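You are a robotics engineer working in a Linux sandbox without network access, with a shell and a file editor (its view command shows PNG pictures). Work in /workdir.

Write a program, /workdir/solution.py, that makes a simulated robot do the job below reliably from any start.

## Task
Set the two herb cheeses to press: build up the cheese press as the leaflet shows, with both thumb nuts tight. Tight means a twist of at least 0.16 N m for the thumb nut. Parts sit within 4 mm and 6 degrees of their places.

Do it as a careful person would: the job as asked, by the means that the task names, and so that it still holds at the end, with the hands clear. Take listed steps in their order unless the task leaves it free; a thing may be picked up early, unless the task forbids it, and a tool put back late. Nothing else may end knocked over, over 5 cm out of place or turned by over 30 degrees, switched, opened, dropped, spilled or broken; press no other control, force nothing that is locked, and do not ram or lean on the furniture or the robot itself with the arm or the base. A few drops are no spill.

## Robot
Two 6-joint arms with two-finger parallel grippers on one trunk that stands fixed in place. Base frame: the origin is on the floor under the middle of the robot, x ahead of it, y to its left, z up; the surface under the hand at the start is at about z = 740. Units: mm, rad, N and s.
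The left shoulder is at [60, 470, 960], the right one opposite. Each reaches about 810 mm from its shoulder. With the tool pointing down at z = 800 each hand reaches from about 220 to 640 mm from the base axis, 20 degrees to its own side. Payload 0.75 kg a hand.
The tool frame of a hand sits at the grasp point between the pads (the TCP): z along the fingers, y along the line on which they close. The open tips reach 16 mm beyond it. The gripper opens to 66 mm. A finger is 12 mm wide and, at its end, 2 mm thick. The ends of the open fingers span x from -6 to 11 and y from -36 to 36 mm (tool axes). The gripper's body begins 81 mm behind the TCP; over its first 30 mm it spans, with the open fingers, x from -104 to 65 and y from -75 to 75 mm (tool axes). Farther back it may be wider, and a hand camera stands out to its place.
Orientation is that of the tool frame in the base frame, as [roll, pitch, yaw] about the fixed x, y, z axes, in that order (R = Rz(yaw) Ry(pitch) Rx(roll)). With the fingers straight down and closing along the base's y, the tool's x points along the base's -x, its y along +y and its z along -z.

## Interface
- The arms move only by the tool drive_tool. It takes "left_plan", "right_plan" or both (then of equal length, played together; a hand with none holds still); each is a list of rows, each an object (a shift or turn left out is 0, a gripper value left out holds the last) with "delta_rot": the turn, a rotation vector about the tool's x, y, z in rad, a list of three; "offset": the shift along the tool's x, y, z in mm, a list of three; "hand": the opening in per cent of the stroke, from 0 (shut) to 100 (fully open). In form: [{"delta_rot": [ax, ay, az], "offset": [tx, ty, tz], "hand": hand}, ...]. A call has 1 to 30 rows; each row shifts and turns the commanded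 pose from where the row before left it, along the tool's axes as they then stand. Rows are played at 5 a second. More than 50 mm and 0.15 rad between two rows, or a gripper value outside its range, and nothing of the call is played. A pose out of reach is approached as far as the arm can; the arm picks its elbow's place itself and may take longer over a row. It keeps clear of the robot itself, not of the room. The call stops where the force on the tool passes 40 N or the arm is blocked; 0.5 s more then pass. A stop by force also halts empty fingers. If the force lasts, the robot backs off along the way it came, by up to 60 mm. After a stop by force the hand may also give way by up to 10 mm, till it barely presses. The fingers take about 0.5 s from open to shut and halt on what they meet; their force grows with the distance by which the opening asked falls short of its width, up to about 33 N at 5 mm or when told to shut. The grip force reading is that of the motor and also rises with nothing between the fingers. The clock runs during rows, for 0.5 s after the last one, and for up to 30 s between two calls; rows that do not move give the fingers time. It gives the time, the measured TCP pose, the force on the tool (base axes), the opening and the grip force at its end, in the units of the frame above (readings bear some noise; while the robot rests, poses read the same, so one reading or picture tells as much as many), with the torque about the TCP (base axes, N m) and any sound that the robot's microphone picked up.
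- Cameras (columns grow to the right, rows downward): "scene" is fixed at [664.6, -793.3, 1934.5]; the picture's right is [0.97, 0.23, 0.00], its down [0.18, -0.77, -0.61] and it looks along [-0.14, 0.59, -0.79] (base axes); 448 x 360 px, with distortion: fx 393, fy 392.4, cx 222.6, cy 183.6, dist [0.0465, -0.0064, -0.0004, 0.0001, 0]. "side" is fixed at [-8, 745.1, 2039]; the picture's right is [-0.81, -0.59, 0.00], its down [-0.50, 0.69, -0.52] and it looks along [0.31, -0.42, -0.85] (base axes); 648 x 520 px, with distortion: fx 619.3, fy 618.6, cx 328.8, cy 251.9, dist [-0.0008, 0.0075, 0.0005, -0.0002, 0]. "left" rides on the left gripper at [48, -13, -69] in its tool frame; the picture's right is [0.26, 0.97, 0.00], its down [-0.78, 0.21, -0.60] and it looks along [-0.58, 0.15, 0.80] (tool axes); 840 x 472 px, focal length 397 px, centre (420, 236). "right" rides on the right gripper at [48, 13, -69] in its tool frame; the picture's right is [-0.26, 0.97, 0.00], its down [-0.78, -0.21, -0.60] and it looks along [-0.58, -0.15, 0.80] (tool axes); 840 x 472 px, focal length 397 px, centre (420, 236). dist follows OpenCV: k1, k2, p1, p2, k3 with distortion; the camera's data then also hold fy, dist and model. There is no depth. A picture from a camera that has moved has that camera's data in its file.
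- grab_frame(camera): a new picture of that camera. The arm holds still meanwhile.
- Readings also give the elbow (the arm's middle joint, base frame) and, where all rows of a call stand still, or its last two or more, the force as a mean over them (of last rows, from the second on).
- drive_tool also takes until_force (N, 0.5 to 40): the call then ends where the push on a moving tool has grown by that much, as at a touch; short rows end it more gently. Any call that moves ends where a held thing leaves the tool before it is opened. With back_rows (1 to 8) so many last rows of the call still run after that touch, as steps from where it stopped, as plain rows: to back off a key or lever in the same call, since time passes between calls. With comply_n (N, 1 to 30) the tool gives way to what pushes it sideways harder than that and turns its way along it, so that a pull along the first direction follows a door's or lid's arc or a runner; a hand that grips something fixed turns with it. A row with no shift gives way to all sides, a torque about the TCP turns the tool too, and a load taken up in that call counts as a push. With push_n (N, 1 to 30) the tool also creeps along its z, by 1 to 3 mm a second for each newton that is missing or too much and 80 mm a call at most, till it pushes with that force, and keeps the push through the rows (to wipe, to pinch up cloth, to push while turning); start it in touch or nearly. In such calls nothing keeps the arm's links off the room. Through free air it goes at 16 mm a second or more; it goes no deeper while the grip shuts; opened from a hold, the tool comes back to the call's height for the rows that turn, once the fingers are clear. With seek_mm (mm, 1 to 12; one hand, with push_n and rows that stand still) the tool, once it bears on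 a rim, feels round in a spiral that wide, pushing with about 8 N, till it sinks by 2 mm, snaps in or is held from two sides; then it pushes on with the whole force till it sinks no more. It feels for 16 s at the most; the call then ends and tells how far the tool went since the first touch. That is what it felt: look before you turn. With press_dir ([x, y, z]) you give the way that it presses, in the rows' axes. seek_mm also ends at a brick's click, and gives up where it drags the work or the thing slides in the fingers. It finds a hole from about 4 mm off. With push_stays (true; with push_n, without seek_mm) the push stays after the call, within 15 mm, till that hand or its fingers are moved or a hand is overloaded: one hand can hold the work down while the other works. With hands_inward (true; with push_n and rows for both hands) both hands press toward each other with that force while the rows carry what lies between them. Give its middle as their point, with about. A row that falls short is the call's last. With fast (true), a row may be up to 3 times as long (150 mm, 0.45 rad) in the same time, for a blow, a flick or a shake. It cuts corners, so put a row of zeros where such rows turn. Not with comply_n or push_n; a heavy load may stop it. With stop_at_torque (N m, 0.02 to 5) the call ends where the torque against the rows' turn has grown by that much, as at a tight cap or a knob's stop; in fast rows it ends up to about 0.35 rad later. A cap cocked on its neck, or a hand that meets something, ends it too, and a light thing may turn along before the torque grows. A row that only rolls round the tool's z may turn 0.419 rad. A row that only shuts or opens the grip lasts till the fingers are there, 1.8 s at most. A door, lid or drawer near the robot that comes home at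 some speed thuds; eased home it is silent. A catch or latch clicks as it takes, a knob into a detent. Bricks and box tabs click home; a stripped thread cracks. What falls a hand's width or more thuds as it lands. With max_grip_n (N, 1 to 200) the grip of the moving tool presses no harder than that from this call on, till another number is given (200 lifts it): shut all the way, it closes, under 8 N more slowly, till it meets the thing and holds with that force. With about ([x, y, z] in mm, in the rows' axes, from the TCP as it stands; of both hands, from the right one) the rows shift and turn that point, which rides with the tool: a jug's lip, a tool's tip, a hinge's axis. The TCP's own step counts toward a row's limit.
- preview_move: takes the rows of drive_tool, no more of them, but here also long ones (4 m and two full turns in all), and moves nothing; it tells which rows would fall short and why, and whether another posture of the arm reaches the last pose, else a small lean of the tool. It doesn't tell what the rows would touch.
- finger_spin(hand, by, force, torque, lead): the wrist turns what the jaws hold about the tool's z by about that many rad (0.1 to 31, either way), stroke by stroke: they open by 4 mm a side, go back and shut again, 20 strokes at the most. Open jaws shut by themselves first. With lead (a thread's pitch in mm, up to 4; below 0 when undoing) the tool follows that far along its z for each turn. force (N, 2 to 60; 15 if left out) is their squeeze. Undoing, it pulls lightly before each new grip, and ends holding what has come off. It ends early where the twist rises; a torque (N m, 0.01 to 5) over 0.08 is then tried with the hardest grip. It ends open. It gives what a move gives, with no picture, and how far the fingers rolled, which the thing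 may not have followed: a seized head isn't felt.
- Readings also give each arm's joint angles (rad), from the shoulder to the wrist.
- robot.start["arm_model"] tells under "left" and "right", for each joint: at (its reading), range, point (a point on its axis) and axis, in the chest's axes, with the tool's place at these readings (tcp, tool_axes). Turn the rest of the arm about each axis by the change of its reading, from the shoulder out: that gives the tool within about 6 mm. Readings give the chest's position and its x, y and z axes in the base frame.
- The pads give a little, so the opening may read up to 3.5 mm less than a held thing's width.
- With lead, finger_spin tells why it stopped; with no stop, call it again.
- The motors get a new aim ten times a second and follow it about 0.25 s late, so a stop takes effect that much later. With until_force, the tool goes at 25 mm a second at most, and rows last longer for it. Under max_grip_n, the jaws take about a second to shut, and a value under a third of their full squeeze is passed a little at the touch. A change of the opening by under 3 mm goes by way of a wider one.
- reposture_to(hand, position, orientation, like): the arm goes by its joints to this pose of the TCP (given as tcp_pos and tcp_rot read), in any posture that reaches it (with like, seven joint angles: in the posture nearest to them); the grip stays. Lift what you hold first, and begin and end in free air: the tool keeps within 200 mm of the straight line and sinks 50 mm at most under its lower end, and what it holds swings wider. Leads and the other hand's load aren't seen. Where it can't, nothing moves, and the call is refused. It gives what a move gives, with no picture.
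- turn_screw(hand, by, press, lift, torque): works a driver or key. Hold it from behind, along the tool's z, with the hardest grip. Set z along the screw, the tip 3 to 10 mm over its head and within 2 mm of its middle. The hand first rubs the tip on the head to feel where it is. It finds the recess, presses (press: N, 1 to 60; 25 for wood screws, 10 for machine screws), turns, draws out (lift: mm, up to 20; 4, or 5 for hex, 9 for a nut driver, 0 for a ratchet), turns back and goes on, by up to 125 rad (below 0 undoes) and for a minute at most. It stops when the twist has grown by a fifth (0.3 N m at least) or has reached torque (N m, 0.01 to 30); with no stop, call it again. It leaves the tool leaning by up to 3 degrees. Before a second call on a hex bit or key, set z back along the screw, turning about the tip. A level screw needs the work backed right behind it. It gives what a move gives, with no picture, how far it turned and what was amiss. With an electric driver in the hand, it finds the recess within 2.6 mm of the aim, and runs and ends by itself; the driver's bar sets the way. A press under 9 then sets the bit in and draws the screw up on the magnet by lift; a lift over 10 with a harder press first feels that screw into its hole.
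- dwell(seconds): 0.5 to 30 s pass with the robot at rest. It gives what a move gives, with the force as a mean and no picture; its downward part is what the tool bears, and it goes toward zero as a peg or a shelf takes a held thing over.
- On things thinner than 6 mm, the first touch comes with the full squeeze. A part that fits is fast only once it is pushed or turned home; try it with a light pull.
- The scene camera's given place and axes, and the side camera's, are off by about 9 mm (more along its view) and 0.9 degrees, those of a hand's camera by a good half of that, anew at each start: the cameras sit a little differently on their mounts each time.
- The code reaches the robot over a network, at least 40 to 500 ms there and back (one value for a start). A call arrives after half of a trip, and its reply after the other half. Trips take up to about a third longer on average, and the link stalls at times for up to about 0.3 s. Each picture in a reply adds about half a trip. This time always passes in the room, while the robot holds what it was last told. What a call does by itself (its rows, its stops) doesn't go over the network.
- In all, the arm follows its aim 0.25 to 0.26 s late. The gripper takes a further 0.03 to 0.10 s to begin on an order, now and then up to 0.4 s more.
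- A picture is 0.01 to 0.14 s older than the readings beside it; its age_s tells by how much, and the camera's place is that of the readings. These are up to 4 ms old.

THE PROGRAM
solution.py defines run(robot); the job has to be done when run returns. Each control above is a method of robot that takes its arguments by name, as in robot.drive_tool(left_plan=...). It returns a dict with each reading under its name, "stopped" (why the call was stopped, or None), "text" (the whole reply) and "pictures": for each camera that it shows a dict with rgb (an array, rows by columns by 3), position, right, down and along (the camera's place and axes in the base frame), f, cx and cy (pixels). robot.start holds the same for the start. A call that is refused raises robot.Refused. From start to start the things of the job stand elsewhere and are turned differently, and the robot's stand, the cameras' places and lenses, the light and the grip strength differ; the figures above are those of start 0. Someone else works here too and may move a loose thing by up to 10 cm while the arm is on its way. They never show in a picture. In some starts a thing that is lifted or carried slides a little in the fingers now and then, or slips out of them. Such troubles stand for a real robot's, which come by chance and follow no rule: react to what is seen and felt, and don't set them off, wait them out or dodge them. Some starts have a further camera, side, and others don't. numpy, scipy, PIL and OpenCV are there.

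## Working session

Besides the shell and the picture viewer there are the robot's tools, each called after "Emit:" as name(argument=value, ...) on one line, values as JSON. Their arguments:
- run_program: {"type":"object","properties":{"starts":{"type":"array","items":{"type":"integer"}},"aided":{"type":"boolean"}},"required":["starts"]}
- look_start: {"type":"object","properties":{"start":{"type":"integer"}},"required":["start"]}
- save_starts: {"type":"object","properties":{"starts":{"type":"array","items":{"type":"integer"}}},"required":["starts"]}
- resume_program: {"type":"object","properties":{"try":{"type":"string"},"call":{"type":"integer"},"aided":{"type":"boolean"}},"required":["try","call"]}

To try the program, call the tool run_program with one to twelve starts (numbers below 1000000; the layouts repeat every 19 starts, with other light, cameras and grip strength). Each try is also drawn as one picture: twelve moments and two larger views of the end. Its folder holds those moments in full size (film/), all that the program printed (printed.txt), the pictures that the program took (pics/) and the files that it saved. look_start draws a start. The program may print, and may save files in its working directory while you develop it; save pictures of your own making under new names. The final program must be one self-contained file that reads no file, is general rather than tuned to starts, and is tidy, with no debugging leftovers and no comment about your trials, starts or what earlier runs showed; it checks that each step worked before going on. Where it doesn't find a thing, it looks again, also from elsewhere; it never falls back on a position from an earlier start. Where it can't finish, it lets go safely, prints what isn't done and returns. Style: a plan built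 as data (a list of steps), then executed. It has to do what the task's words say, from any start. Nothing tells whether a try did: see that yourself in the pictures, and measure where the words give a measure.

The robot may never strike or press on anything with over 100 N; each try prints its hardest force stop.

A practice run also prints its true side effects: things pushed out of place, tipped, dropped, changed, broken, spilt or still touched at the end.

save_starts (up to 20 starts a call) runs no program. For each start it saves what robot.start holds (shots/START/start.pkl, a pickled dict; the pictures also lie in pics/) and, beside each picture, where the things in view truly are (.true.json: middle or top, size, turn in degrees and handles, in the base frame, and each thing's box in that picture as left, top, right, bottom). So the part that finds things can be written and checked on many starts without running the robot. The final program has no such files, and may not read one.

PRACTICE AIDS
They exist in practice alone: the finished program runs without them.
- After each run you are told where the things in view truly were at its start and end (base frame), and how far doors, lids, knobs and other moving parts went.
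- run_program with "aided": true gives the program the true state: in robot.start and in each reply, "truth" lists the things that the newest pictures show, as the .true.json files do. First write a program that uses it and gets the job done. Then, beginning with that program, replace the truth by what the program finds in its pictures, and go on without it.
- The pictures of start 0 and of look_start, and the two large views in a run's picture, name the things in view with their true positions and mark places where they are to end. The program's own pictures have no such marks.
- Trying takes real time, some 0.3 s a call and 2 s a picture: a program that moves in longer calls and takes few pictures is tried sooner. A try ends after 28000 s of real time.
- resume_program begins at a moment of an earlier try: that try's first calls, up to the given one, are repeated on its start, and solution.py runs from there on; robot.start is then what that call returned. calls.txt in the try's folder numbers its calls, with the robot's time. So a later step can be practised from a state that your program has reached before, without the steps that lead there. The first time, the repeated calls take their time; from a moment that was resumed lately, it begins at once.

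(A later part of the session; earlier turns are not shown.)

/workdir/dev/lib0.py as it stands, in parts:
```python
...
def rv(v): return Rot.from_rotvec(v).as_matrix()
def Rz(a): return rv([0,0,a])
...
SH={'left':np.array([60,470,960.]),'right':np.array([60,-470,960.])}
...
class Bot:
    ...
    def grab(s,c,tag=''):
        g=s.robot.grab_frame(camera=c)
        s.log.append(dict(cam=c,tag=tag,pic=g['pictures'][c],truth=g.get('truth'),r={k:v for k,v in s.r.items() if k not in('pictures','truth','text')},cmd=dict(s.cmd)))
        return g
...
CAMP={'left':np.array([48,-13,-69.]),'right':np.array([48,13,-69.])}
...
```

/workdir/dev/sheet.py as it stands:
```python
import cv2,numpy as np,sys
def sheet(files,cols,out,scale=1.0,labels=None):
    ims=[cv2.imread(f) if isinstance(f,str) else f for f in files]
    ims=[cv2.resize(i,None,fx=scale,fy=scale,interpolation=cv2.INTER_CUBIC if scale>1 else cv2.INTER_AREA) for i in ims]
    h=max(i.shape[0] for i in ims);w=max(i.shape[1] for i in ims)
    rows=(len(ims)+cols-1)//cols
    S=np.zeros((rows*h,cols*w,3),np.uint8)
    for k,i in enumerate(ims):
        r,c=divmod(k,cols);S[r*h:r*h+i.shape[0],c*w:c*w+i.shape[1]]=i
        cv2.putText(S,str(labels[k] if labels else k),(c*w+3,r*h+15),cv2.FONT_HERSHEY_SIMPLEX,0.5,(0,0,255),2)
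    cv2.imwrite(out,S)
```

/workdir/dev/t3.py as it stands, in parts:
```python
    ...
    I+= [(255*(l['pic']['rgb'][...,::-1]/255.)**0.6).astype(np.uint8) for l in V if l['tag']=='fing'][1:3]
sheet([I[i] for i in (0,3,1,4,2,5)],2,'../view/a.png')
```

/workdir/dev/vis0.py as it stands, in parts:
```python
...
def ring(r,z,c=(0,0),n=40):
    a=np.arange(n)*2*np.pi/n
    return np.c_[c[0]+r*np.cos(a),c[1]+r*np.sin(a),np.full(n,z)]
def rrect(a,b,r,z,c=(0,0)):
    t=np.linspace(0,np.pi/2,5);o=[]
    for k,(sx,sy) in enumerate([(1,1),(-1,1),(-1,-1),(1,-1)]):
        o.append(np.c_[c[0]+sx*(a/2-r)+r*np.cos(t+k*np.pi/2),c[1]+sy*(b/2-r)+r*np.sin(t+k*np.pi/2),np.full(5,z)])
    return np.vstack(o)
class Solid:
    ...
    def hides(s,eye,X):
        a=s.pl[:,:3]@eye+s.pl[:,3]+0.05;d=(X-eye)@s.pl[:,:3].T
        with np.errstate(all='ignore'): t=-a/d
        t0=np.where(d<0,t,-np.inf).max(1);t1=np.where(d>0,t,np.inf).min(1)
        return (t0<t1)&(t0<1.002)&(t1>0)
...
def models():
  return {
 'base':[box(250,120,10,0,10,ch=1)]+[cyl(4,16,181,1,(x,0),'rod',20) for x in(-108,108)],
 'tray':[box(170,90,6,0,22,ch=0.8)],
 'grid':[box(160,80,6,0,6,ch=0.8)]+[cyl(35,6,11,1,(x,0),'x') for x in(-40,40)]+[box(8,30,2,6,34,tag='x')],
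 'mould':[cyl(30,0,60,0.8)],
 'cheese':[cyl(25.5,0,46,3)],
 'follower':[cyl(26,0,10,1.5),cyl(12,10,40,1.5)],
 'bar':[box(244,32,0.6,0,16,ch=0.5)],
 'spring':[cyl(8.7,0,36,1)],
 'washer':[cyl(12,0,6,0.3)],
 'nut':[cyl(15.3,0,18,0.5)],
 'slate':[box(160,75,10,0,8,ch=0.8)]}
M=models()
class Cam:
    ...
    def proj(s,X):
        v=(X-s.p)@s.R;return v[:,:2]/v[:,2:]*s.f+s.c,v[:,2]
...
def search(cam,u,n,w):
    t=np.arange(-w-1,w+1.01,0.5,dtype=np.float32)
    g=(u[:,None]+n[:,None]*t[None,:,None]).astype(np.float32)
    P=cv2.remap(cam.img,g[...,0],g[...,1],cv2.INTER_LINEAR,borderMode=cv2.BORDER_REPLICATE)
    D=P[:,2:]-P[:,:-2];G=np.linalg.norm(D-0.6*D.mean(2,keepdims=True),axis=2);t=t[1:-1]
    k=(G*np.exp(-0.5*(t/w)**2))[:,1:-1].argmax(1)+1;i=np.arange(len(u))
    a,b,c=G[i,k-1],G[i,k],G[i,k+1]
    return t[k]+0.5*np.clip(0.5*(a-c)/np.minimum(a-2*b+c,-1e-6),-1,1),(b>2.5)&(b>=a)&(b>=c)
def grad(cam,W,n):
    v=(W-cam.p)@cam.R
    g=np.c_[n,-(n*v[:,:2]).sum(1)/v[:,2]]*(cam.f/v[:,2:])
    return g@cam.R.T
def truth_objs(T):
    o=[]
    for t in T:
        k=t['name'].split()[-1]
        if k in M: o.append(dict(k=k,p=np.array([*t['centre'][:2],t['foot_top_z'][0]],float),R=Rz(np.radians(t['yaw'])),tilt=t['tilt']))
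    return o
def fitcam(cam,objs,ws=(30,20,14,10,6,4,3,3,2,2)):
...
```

View /workdir/view/a.png

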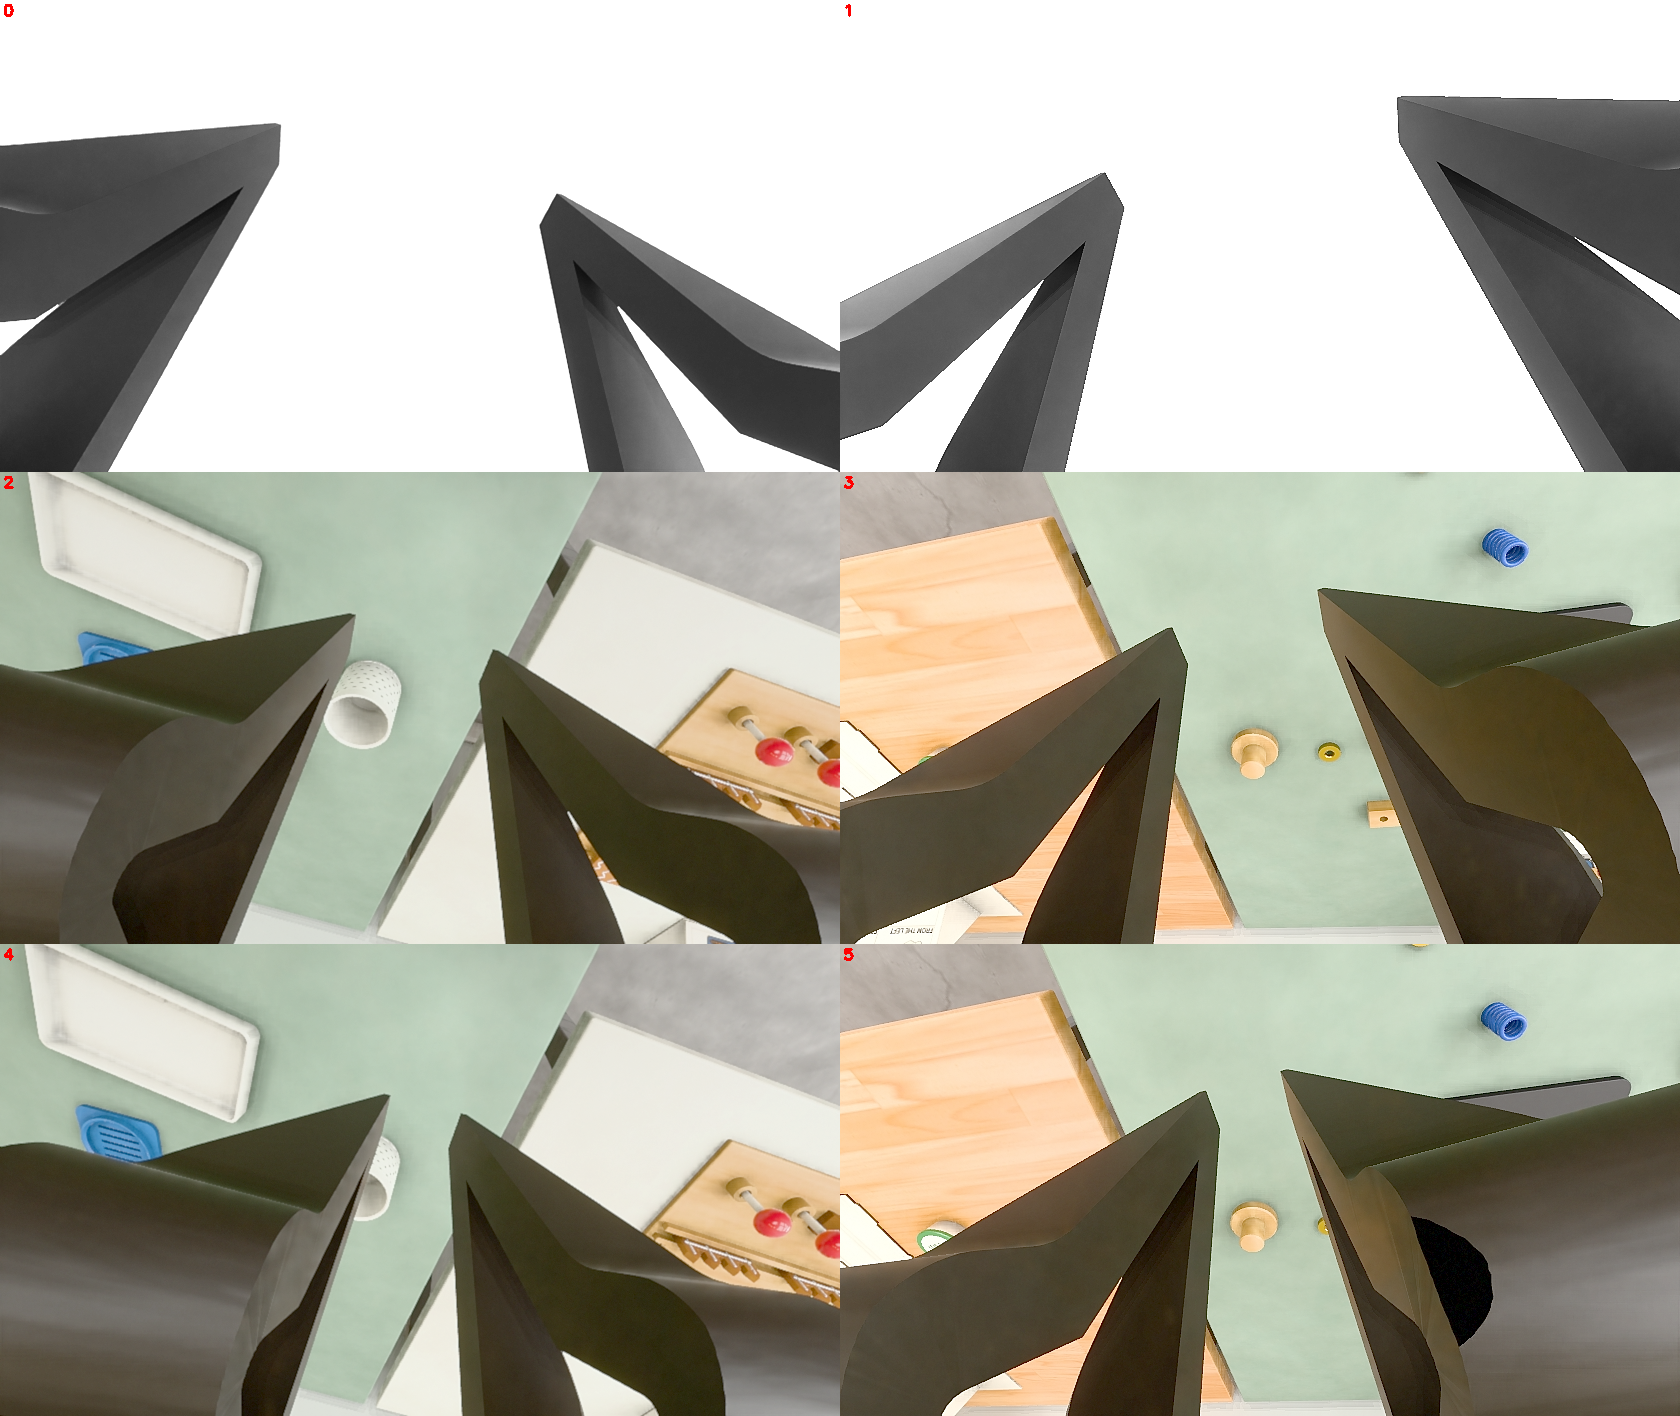

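```bash
cd /workdir/dev; cat > t4.py <<'E'
from vis0 import *
from sheet import sheet
from scipy.optimize import least_squares
import glob
# nominal mount
def mount(h):
    s=1 if h=='right' else -1
    p=np.array([48,13*s,-69.]);a=-p/np.linalg.norm(p);r=np.cross([0,0,1],a);r/=np.linalg.norm(r)
    if r[1]<0:r=-r
    return p,np.c_[r,np.cross(a,r),a]
for h in SH: print(mount(h)[1].T,np.degrees(Rot.from_matrix(mount(h)[1]).as_rotvec()))
MR={'left':rv(np.radians([-31.13,-23.9,72.39])),'right':rv(np.radians([-25.68,-33.25,100.75]))}
for h in SH: print(MR[h].T)
# silhouettes
def corners(rgb):
    g=cv2.GaussianBlur(rgb.astype(np.float32),(0,0),0.7).max(2)
    return g
V=[]
for s in (0,4,11):
    L=pickle.load(open(f'../runs/007_start{s}/log.pkl','rb'))
    for h in SH:
        A=[l for l in L if l['cam']==h]
        V+=[((s,h),l['pic'],l['r'][h+'_opening']) for l in A[:3]+A[-4:-1]]
for s in range(19):
    d=pickle.load(open(f'../shots/{s}/start.pkl','rb'))
    for h in SH: V.append(((s,h),d['pictures'][h],d[h+'_opening']))
keys=sorted(set(v[0] for v in V))
def lines(g,o):
    x0,x1,xa,xb,T,t,zt=g;out=[]
    for s in(1,-1):
        y=s*o/2
        out+=[([x1,y+s*t,zt],[xb,y+s*T,-15]),([x0,y,zt],[x1,y,zt]),([x0,y,zt],[xa,y,-15])]
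    return np.array(out,float)
p,R=CAMP['left'],MR['left']
for u,y in [((280,124),-33),((279,164),-33),((557,194),33),((540,226),33),((108,471),-33),((590,471),33)]:
    d=R@[(u[0]-419.5)/397.1,(u[1]-235.5)/397.1,1];print(p+d*(y-p[1])/d[1])
g=np.array([-6,6,-9,17,10,1,16.]);X={k:np.zeros(6) for k in keys}
cams=[Cam(v[1]) for v in V]
tt=np.linspace(.08,.92,14)[:,None]
def pr(k,x,P):
    v=(P-CAMP[k[1]]-x[:3])@(rv(x[3:]/100)@MR[k[1]]);return v[...,:2]/v[...,2:]*397.1+[419.5,235.5]
for w in (40,30,20,10,6,3,2):
    obs=[]
    for (k,pic,o),c in zip(V,cams):
        E=pr(k,X[k],lines(g,o));U=[];I=[]
        lg=np.log(c.img.max(2)+10)
        cen=[E[:3].mean((0,1)),E[3:].mean((0,1))]
        for i,(a,b) in enumerate(E):
            u=a+(b-a)*tt;n=np.array([(b-a)[1],-(b-a)[0]]);n/=np.linalg.norm(n);n*=np.sign(n@(u.mean(0)-cen[i//3]))
            u=u[(u[:,0]>5)&(u[:,0]<834)&(u[:,1]<466)]
            if o<55 and i%3==0: u=u[:6]
            if o<20 and i%3==2: u=u[:6]
            if not len(u):continue
            ww=min(w,o);t=np.arange(-ww-1,ww+1.01,.5,dtype=np.float32);G=(u[:,None]+n*t[:,None]).astype(np.float32)
            P=cv2.remap(c.img.max(2),G[...,0],G[...,1],cv2.INTER_LINEAR,borderMode=cv2.BORDER_REPLICATE)
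            Dd=(P[:,2:]-P[:,:-2])*(P[:,:-2]<110);j=Dd[:,1:-1].argmax(1)+1;ii=np.arange(len(u));Dd=P[:,2:]-P[:,:-2]
            A,B,C=Dd[ii,j-1],Dd[ii,j],Dd[ii,j+1];d=t[1:-1][j]+.5*np.clip(.5*(A-C)/np.minimum(A-2*B+C,-1e-6),-1,1)
            ok=B>8;U.append((u+n*d[:,None])[ok]);I.append(np.full(ok.sum(),i))
        obs.append((np.vstack(U),np.concatenate(I)))
    def res(z):
        g=z[:7];out=[]
        for (k,pic,o),(U,I) in zip(V,obs):
            j=keys.index(k);E=pr(k,z[7+6*j:13+6*j],lines(g,o));a,b=E[I,0],E[I,1];d=b-a
            out.append(((U-a)[:,0]*d[:,1]-(U-a)[:,1]*d[:,0])/np.linalg.norm(d,axis=1))
        return np.concatenate(out)
    z=np.r_[g,np.concatenate([X[k] for k in keys])]
    Pi=np.r_[[1/25]*6,1/25,np.tile([1/9]*3+[1/.6**2]*3,len(keys))];z0=np.r_[-6,6,-9,17,10,1,16.,np.zeros(6*len(keys))]
    for it in range(4):
        r=res(z);J=np.zeros((len(r),len(z)));own=np.concatenate([np.full(len(U),keys.index(v[0])) for v,(U,I) in zip(V,obs)])
        for i in range(7): e=z.copy();e[i]+=.01;J[:,i]=(res(e)-r)/.01
        for i in range(6):
            e=z.copy();e[7+i::6]+=.01;J[np.arange(len(r)),7+6*own+i]=(res(e)-r)/.01
        s=max(w/4,.5);wt=1/(1+(r/s)**2)/s**2*.2
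        z=z+np.linalg.solve(J.T@(J*wt[:,None])+np.diag(Pi),-J.T@(wt*r)+Pi*(z0-z))
    g=z[:7]
    for j,k in enumerate(keys):X[k]=z[7+6*j:13+6*j]
    print(w,g,np.median(abs(r)))
A=np.array([X[k] for k in keys]);print(A.mean(0),A.std(0))
for k in keys[:12]:print(k,X[k])
I=[]
for (k,pic,o) in V[2:6]+V[8:12]:
    im=(255*(pic['rgb'][...,::-1]/255.)**0.6).astype(np.uint8).copy()
    for a,b in pr(k,X[k],lines(g,o)): cv2.line(im,tuple(a.round().astype(int).tolist()),tuple(b.round().astype(int).tolist()),(255,0,255),1)
    I.append(im)
sheet(I,3,'../view/a.png',0.7)
pickle.dump((g,X),open('fing.pkl','wb'))
E
time python3 t4.py
```

```text
[[ 0.26  0.97 -0.  ]
 [-0.78  0.21 -0.58]
 [-0.56  0.15  0.81]] [-30.48 -23.32  72.25]
[[-0.26  0.97 -0.  ]
 [-0.78 -0.21 -0.58]
 [-0.56 -0.15  0.81]] [-25.02 -32.7  101.29]
[[ 0.26  0.97 -0.  ]
 [-0.78  0.21 -0.6 ]
 [-0.58  0.15  0.8 ]]
[[-0.25  0.97 -0.  ]
 [-0.78 -0.2  -0.6 ]
 [-0.58 -0.15  0.8 ]]
[ 11.25 -33.    10.59]
[  1.27 -33.    11.74]
[ 8.01 33.   16.3 ]
[-1.89 33.   16.08]
[ -3.33 -33.   -50.33]
[-13.64  33.   -39.06]
40 [-1.97  8.74 -7.77 15.27 11.96  1.03 15.04] 1.5819644255354937
30 [-1.95  8.08 -7.46 14.9  13.31  1.55 16.26] 0.9669798172601615
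20 [-1.98  8.09 -7.52 14.73 13.8   1.4  16.41] 0.7471904553577343
10 [-1.96  8.16 -7.65 14.83 13.44  1.08 16.59] 0.5460300355900758
6 [-1.92  8.14 -7.78 15.05 12.84  1.06 16.7 ] 0.41884822596863447
3 [-1.91  8.1  -7.96 15.18 12.48  1.08 16.76] 0.2854570128484023
2 [-1.92  8.04 -8.18 15.08 12.78  1.19 16.77] 0.22610306709742567
[-0.05 -0.29 -0.01  0.08 -0.02  0.01] [3.48 2.82 4.59 0.74 0.38 0.55]
(0, 'left') [-5.93  4.66  8.96  1.61  0.11  0.6 ]
(0, 'right') [-0.93 -3.97 -3.49 -0.19 -0.84  0.45]
(1, 'left') [ 4.95  2.15 -1.5   0.32  0.42 -0.44]
(1, 'right') [-0.87  1.69  5.53 -0.9   0.35  0.25]
(2, 'left') [-3.88  6.26  2.38  0.31 -0.11 -0.6 ]
(2, 'right') [ 5.68  0.68 -3.65 -0.61  0.44  0.19]
(3, 'left') [-1.71  1.06  4.98  0.91  0.12 -0.56]
(3, 'right') [-4.97  0.7  -1.57 -0.2  -0.44 -0.04]
(4, 'left') [ 3.92  1.53 -9.45  0.1  -0.17 -0.92]
(4, 'right') [-0.86 -6.23 -0.54  0.09 -0.6   0.6 ]
(5, 'left') [ 0.01 -1.93  0.98  0.78 -0.13 -0.33]
(5, 'right') [ 3.56  1.   -1.57 -0.59  0.33  0.13]
real	1m21.566s
user	1m23.164s
sys	0m0.924s
```

View /workdir/view/a.png

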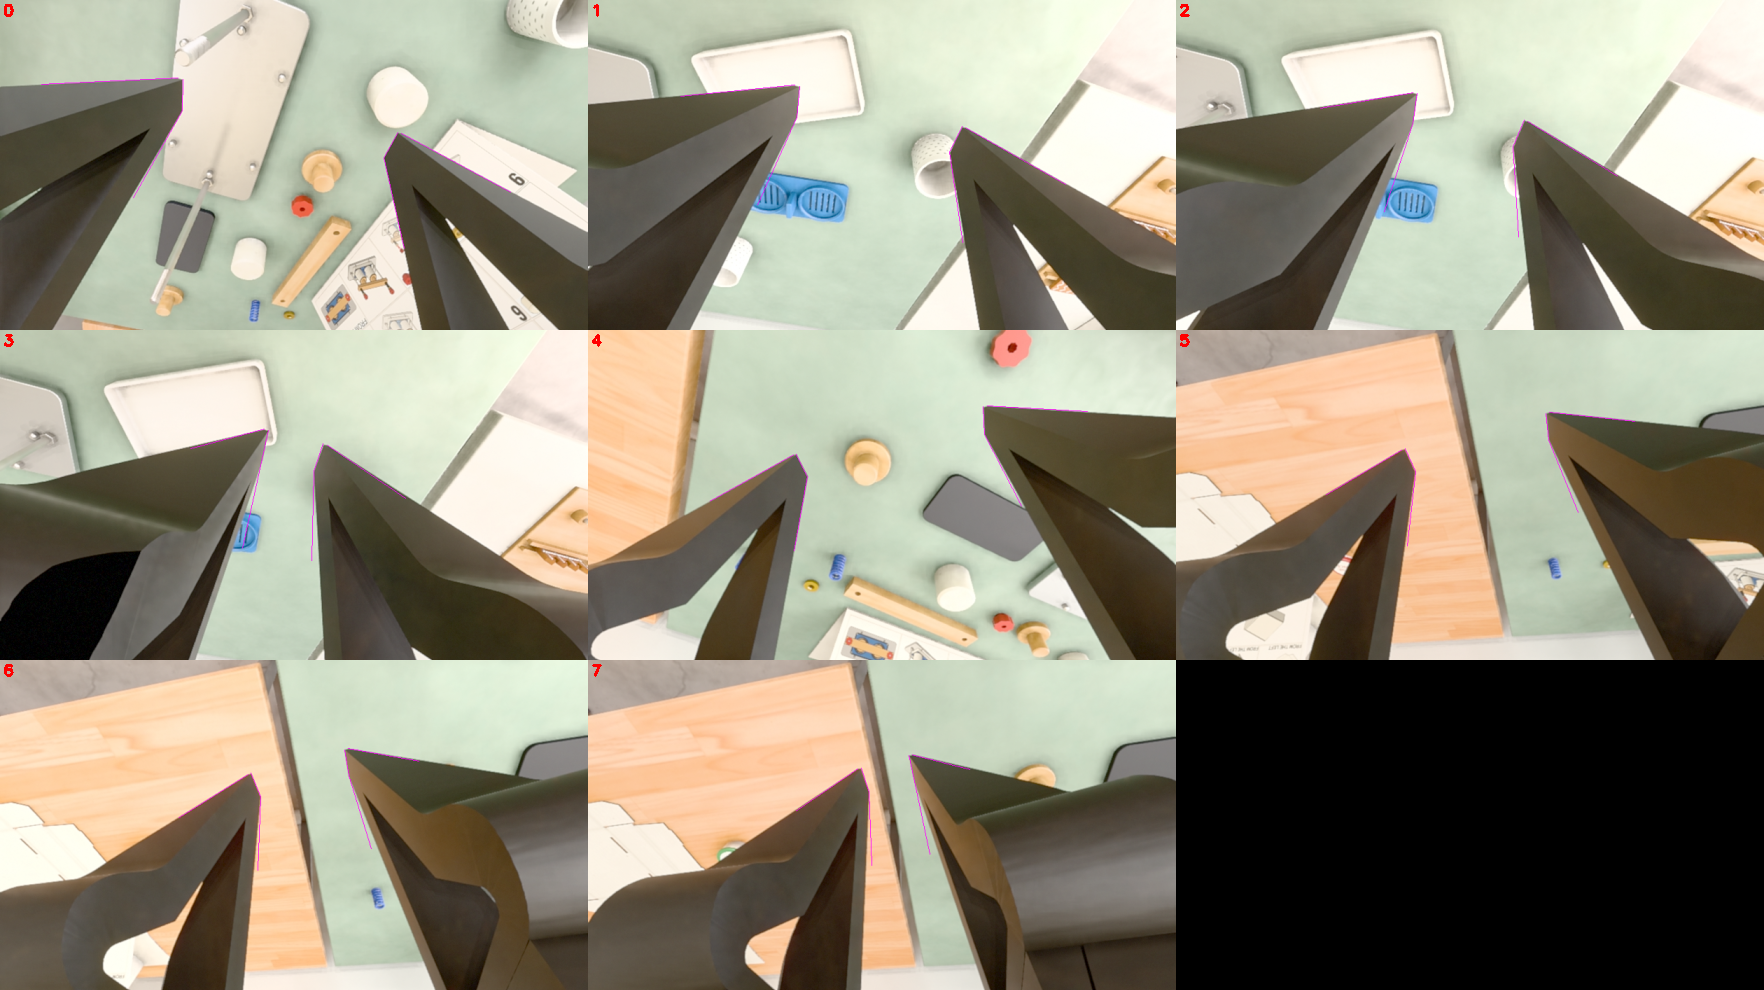

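```bash
cd /workdir/dev; python3 - <<'E'
s=open('t4.py').read()
s=s.replace("x0,x1,xa,xb,T,t,zt=g;out=[]","x0,x1,xa,xb,T,t,zt,ya,y0,z0=g;out=[]")
s=s.replace("y=s*o/2\n","y=s*(o/2+y0)\n").replace("([x0,y,zt],[x1,y,zt]),([x0,y,zt],[xa,y,-15])","([x0,y,zt+z0],[x1,y,zt]),([x0,y,zt+z0],[xa,y+s*ya,-15])")
s=s.replace("g=np.array([-6,6,-9,17,10,1,16.])","g=np.array([-2,8,-6,15,12.8,1.2,16.5,1.5,0,0])").replace("(40,30,20,10,6,3,2)","(40,20,10,5,3,2)")
s=s.replace("z[:7]","z[:10]").replace("7+6*j:13+6*j","10+6*j:16+6*j").replace("range(7)","range(10)").replace("7+i::6","10+i::6").replace("7+6*own","10+6*own")
s=s.replace("[1/25]*6,1/25,","[1/100]*9,4,").replace("-6,6,-9,17,10,1,16.,np","-2,8,-6,15,12.8,1.2,16,1.5,0,0,np").replace("[1/9]*3+[1/.6**2]*3","[1/9]*3+[1/.55**2]*3")
s=s.replace("for it in range(4)","for it in range(3)")
open('t4.py','w').write(s)
E
time python3 t4.py | tail -20
```

```text
[-13.64  33.   -39.06]
40 [ -1.72   8.32 -12.72  14.28  15.39   1.75  15.79   2.85  -0.09  -0.33] 1.099904361341101
20 [ -1.95   7.81 -13.49  13.82  16.89   2.39  16.35   3.17  -0.02   0.08] 0.45497035218549753
10 [ -1.95   7.81 -13.5   13.83  16.89   2.34  16.44   3.19  -0.04   0.11] 0.2793485293059446
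5 [ -1.96   7.81 -13.3   14.02  16.3    2.25  16.58   3.07  -0.03   0.11] 0.18835646168402356
3 [ -1.98   7.82 -13.24  14.14  15.9    2.13  16.66   3.02  -0.01   0.1 ] 0.15109336533850082
2 [ -1.99   7.8  -13.21  14.21  15.69   2.16  16.7    3.    -0.01   0.11] 0.12880505815402588
[ 0.02 -0.2  -0.01  0.05 -0.    0.05] [3.7  2.74 4.75 0.42 0.3  0.56]
(0, 'left') [-6.33  3.26  8.95  0.26  0.6   0.13]
(0, 'right') [-1.14 -2.96 -3.51  0.71 -0.57  0.7 ]
(1, 'left') [ 5.34  1.69 -1.29 -0.12  0.13 -0.41]
(1, 'right') [-0.8   2.27  5.79 -0.25  0.3   0.17]
(2, 'left') [-3.99  5.8   2.32 -0.11  0.02 -0.65]
(2, 'right') [ 6.    1.07 -3.55 -0.18  0.3   0.04]
(3, 'left') [-1.65  0.79  5.08  0.6   0.12 -0.44]
(3, 'right') [-5.22  2.86 -0.47 -0.07 -0.13 -0.15]
(4, 'left') [ 3.96  0.86 -9.39 -0.49 -0.11 -0.97]
(4, 'right') [-0.93 -5.71 -0.65  0.56 -0.41  0.68]
(5, 'left') [ 0.14 -2.34  1.18  0.33 -0.23 -0.2 ]
(5, 'right') [ 3.8   1.58 -1.34 -0.    0.17  0.06]
real	1m9.924s
user	1m11.045s
sys	0m0.820s
```

```bash
cd /workdir/dev; cat > ba.py <<'E'
import vis0,sys
from vis0 import *
from sheet import sheet
MR={'left':rv(np.radians([-31.13,-23.9,72.39])),'right':rv(np.radians([-25.68,-33.25,100.75]))}
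_,MX=pickle.load(open('fing.pkl','rb'))
G=dict(bL=250,bW=120,bR=10,bH=10,bc=1,rodx=105,rodr=4,rodH=181,rodc=1,tL=170,tW=90,tR=6,tH=22,tc=.8,gL=160,gW=80,gR=6,gH=6,gc=.8,mR=30,mH=60,mc=.8,cR=25.5,cH=46,cc=3,fR=26,fH=10,fc=1.5,kR=12,kH=40,kc=1.5,aL=244,aW=32,aH=16,sR=8.7,sH=36,sc=1.2,wR=12,wH=6,nR=15.3,nH=18)
def verts(g):
    def C(r,z0,z1,ch,c=(0,0),n=40): return np.vstack([ring(r-ch,z0,c,n),ring(r,z0+ch,c,n),ring(r,z1-ch,c,n),ring(r-ch,z1,c,n)])
    def B(a,b,r,z0,z1,ch): return np.vstack([rrect(a-2*ch,b-2*ch,r-ch,z0),rrect(a,b,r,z0+ch),rrect(a,b,r,z1-ch),rrect(a-2*ch,b-2*ch,r-ch,z1)])
    class g_: pass
    g_.__dict__; x=g
    return {'base':[B(x['bL'],x['bW'],x['bR'],0,x['bH'],x['bc'])]+[C(x['rodr'],16,x['rodH'],x['rodc'],(s*x['rodx'],0),20) for s in(-1,1)],
     'tray':[B(x['tL'],x['tW'],x['tR'],0,x['tH'],x['tc'])],'grid':[B(x['gL'],x['gW'],x['gR'],0,x['gH'],x['gc'])],
     'mould':[C(x['mR'],0,x['mH'],x['mc'])],'cheese':[C(x['cR'],0,x['cH'],x['cc'])],'follower':[C(x['fR'],0,x['fH'],x['fc']),C(x['kR'],8,x['kH'],x['kc'])],
     'bar':[B(x['aL'],x['aW'],.6,0,x['aH'],.5)],'spring':[C(x['sR'],0,x['sH'],x['sc'])],'washer':[C(x['wR'],0,x['wH'],.3)],'nut':[C(x['nR'],0,x['nH'],.5)]}
GK=list(G)
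def setup():
    global DV
    V=verts(G);DV={k:[np.zeros((len(GK),)+v.shape) for v in V[k]] for k in V}
    for i,n in enumerate(GK):
        V2=verts({**G,n:G[n]+.01})
        for k in V:
            for j in range(len(V[k])): DV[k][j][i]=(V2[k][j]-V[k][j])/.01
    for k in V:
        for j,v in enumerate(V[k]): M[k][j]=Solid(v)
def finger(o,s,m=0.8):
    P=[]
    for z in(16.5+m,-70):
        t=(16.5-z)/31.5
        for x in(-2-11.2*t-m,7.8+6.4*t+m):
            for y in(3*t-m,2.2+13.5*t+m): P.append([x,s*(o/2+y),z])
    return Solid(np.array(P))
def samples2(cam,o,objs,gap=4):
    eye=o['R'].T@(cam.p-o['p']);out=[]
    if o['k']=='slate' or o['tilt']:return None
    u,z=cam.proj(o['p'][None])
    for j,S in enumerate(M[o['k']]):
        if S.tag=='x':continue
        f=S.eq[:,:3]@eye+S.eq[:,3]>0;E=S.E[f[S.E[:,2]]!=f[S.E[:,3]]]
        A,B=S.V[E[:,0]],S.V[E[:,1]]
        a,za=cam.proj(A@o['R'].T+o['p']);b,zb=cam.proj(B@o['R'].T+o['p'])
        ok=(za>20)&(zb>20)
        if not ok.any(): continue
        E,A,B,a,b=E[ok],A[ok],B[ok],a[ok],b[ok]
        L=np.minimum(np.linalg.norm(b-a,axis=1),1000);c=np.r_[0,np.cumsum(L)];t=np.arange(gap/2,c[-1],gap)
        i=np.searchsorted(c,t)-1;fr=((t-c[i])/L[i])[:,None];X=A[i]+(B-A)[i]*fr
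        d=(b-a)[i];n=np.c_[d[:,1],-d[:,0]];n/=np.linalg.norm(n,axis=1)[:,None]
        W=X@o['R'].T+o['p'];u,z=cam.proj(W)
        ok=(u[:,0]>4)&(u[:,0]<835)&(u[:,1]>4)&(u[:,1]<467)
        if not ok.any():continue
        n*=np.sign((grad(cam,W,n)@o['R']*(S.eq[E[i,2],:3]+S.eq[E[i,3],:3])).sum(1))[:,None]
        for F in cam.fing:
            if ok.any(): ok[ok]=~F.hides(cam.mp,(W[ok]-cam.p)@cam.R@cam.mR.T+cam.mp)
        for q in objs:
            e=q['R'].T@(cam.p-q['p']);Y=(W-q['p'])@q['R']
            for T in M[q['k']]:
                if T is S and q is o: continue
                if ok.any():
                    c0=T.V.mean(0);rad=np.linalg.norm(T.V-c0,axis=1).max();dd=Y[ok]-e;dd/=np.linalg.norm(dd,axis=1)[:,None]
                    if np.linalg.norm(np.cross(dd,c0-e),axis=1).min()<rad: ok[ok]=~T.hides(e,Y[ok])
        dv=DV[o['k']][j];dX=dv[:,E[i,0]]*(1-fr)+dv[:,E[i,1]]*fr
        out.append((W[ok],u[ok],n[ok],(dX@o['R'].T).transpose(1,0,2)[ok]))
    if not out: return None
    return [np.vstack(x) for x in zip(*out)]
if __name__=='__main__':
  setup();vis0.samples=samples2
  runs=[('007',0),('005',0),('007',4),('007',11)];O={};C=[]
  for n,s in runs:
    L=pickle.load(open(f'../runs/{n}_start{s}/log.pkl','rb'));T={}
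    for l in L:
        for t in l['truth']: T[(t['name'],tuple(t['centre']))]=t
    if s not in O:
        O[s]=truth_objs(T.values())
        for o in O[s]:o['x']=np.zeros(3)
    for l in L:
        if l['tag']=='fing':continue
        c=Cam(l['pic']);h=c.h=l['cam'];c.s=s;c.r=l['r'];c.cmd=l['cmd'];c.tag=l['tag'];c.p0,c.R0=c.p.copy(),c.R.copy();x=MX[s,h];c.mp=CAMP[h]+x[:3];c.mR=rv(x[3:]/100)@MR[h]
        c.fing=[finger(66,1),finger(66,-1)];c.dark=None;c.run=n
        c.p=c.p+c.R@MR[h].T@x[:3]
        best=None
        for dz in (0,.045,-.045):
            c.p=c.p0+c.R0@MR[h].T@x[:3];c.R=Rz(dz)@c.R0
            r=fitcam(c,O[s],(30,20,12,7,4,2,2))
            if r and (best is None or r[2]/(r[1]+.2)>best[0]): best=(r[2]/(r[1]+.2),c.p,c.R,r)
            if r and r[1]<0.36 and r[2]>250:break
        if best is None: continue
        _,c.p,c.R,r=best
        if r[1]<.6 and r[2]>60: c.img=c.img.astype(np.float16);c.rgb=None;C.append(c)
        else: print('drop',s,h,r[1:])
  keys=[(s,i) for s in O for i in range(len(O[s]))];ng=len(GK)+1;N=ng+3*len(keys);G0=dict(G);bias=0
  for w in(3,3,2,2,1.5,1.5):
    H=np.zeros((N,N));b=np.zeros(N);keep=[];med=[]
    for c in C:
        JJ=[];rr=[];im=c.img;c.img=im.astype(np.float32)
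        for i,o in enumerate(O[c.s]):
            sm=samples2(c,o,O[c.s])
            if sm is None or not len(sm[0]):continue
            W,u,n,dX=sm;d,ok=search(c,u,n,w);g=grad(c,W,n);J=np.zeros((len(W),N+6))
            J[:,:ng-1]=np.einsum('ngk,nk->ng',dX,g);J[:,ng-1]=1;k=ng+3*keys.index((c.s,i));J[:,k:k+2]=g[:,:2]
            if o['k'] in('base','tray','grid','bar'):J[:,k+2]=np.cross(W-o['p'],g)[:,2]/100
            J[:,N:]=-np.c_[g,np.cross(W-c.p,g)];JJ.append(J[ok]);rr.append(d[ok]-bias)
        c.img=im
        J=np.vstack(JJ);r=np.concatenate(rr);wt=1/(1+(r/(w/4))**2)*.1/.4**2;h=J.T@(J*wt[:,None]);v=J.T@(wt*r);med.append(np.median(abs(r)))
        c.H=h[N:,N:].copy();Ci=np.linalg.inv(h[N:,N:]+np.diag([1/100]*3+[1/.05**2]*3));H+=h[:N,:N]-h[:N,N:]@Ci@h[N:,:N];b+=v[:N]-h[:N,N:]@Ci@v[N:];keep.append((Ci,h[N:,:N],v[N:]))
    Pi=np.r_[[1/1.5**2]*(ng-1),1/.5**2,np.tile([1/.3**2,1/.3**2,1/.5**2],len(keys))]
    for k in 'bL bW tL tW gL gW aL'.split():Pi[GK.index(k)]=1/.3**2
    x0=np.r_[[G0[k]-G[k] for k in GK],-bias,np.concatenate([-O[s][i]['x'] for s,i in keys])]
    x=np.linalg.solve(H+np.diag(Pi),b+Pi*x0);sd=np.sqrt(np.diag(np.linalg.inv(H+np.diag(Pi))))
    for i,k in enumerate(GK):G[k]+=x[i]
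    for k in('tc','gc','mc','bc','sc','rodc'):G[k]=max(G[k],.1)
    bias+=x[ng-1]
    for j,(s,i) in enumerate(keys):
        o=O[s][i];d=x[ng+3*j:ng+3*j+3];o['x']+=d;o['p'][:2]+=d[:2];o['R']=Rz(d[2]/100)@o['R']
    for c,(Ci,h,v) in zip(C,keep):
        d=Ci@(v-h@x);c.p=c.p+d[:3];c.R=rv(d[3:])@c.R
    setup();print(w,np.mean(med),bias,flush=True)
  print(' '.join(f'{k}={G[k]:.2f}({sd[i]:.2f})' for i,k in enumerate(GK)))
  for c in C:c.img=None;c.fing=None
  pickle.dump((G,O,[c.__dict__ for c in C]),open('ba.pkl','wb'))
E
time python3 ba.py
```

```text
drop 0 right (np.float64(0.1477730374311597), 32)
drop 0 right (np.float64(0.2583895363400337), 17)
drop 11 right (np.float64(0.6297511074417583), 142)
3 0.31954613 -0.011467118403557422
3 0.22187151801240554 -0.03062314018261519
2 0.16658392284105258 -0.03748933170251622
2 0.15567897236509973 -0.043896770501097186
1.5 0.13039091928640414 -0.03938783767621984
1.5 0.12429621389917186 -0.03461162146573947
bL=249.67(0.10) bW=119.26(0.07) bR=11.95(0.16) bH=15.23(0.18) bc=3.60(0.13) rodx=105.03(0.04) rodr=3.98(0.02) rodH=180.22(0.22) rodc=1.18(0.19) tL=170.18(0.09) tW=90.16(0.06) tR=7.99(0.13) tH=24.12(0.22) tc=3.46(0.15) gL=159.83(0.11) gW=79.93(0.09) gR=10.05(0.16) gH=4.09(0.23) gc=0.10(0.13) mR=30.26(0.03) mH=60.05(0.22) mc=0.87(0.13) cR=25.69(0.03) cH=45.65(0.15) cc=2.77(0.10) fR=25.97(0.04) fH=11.53(0.19) fc=1.16(0.11) kR=12.95(0.03) kH=39.96(0.41) kc=1.54(0.43) aL=243.93(0.11) aW=32.11(0.10) aH=16.26(0.10) sR=8.70(0.03) sH=35.60(0.20) sc=0.77(0.13) wR=11.96(0.06) wH=5.94(0.17) nR=15.20(0.05) nH=17.89(0.14)
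real	3m5.088s
user	4m4.004s
sys	0m0.875s
```

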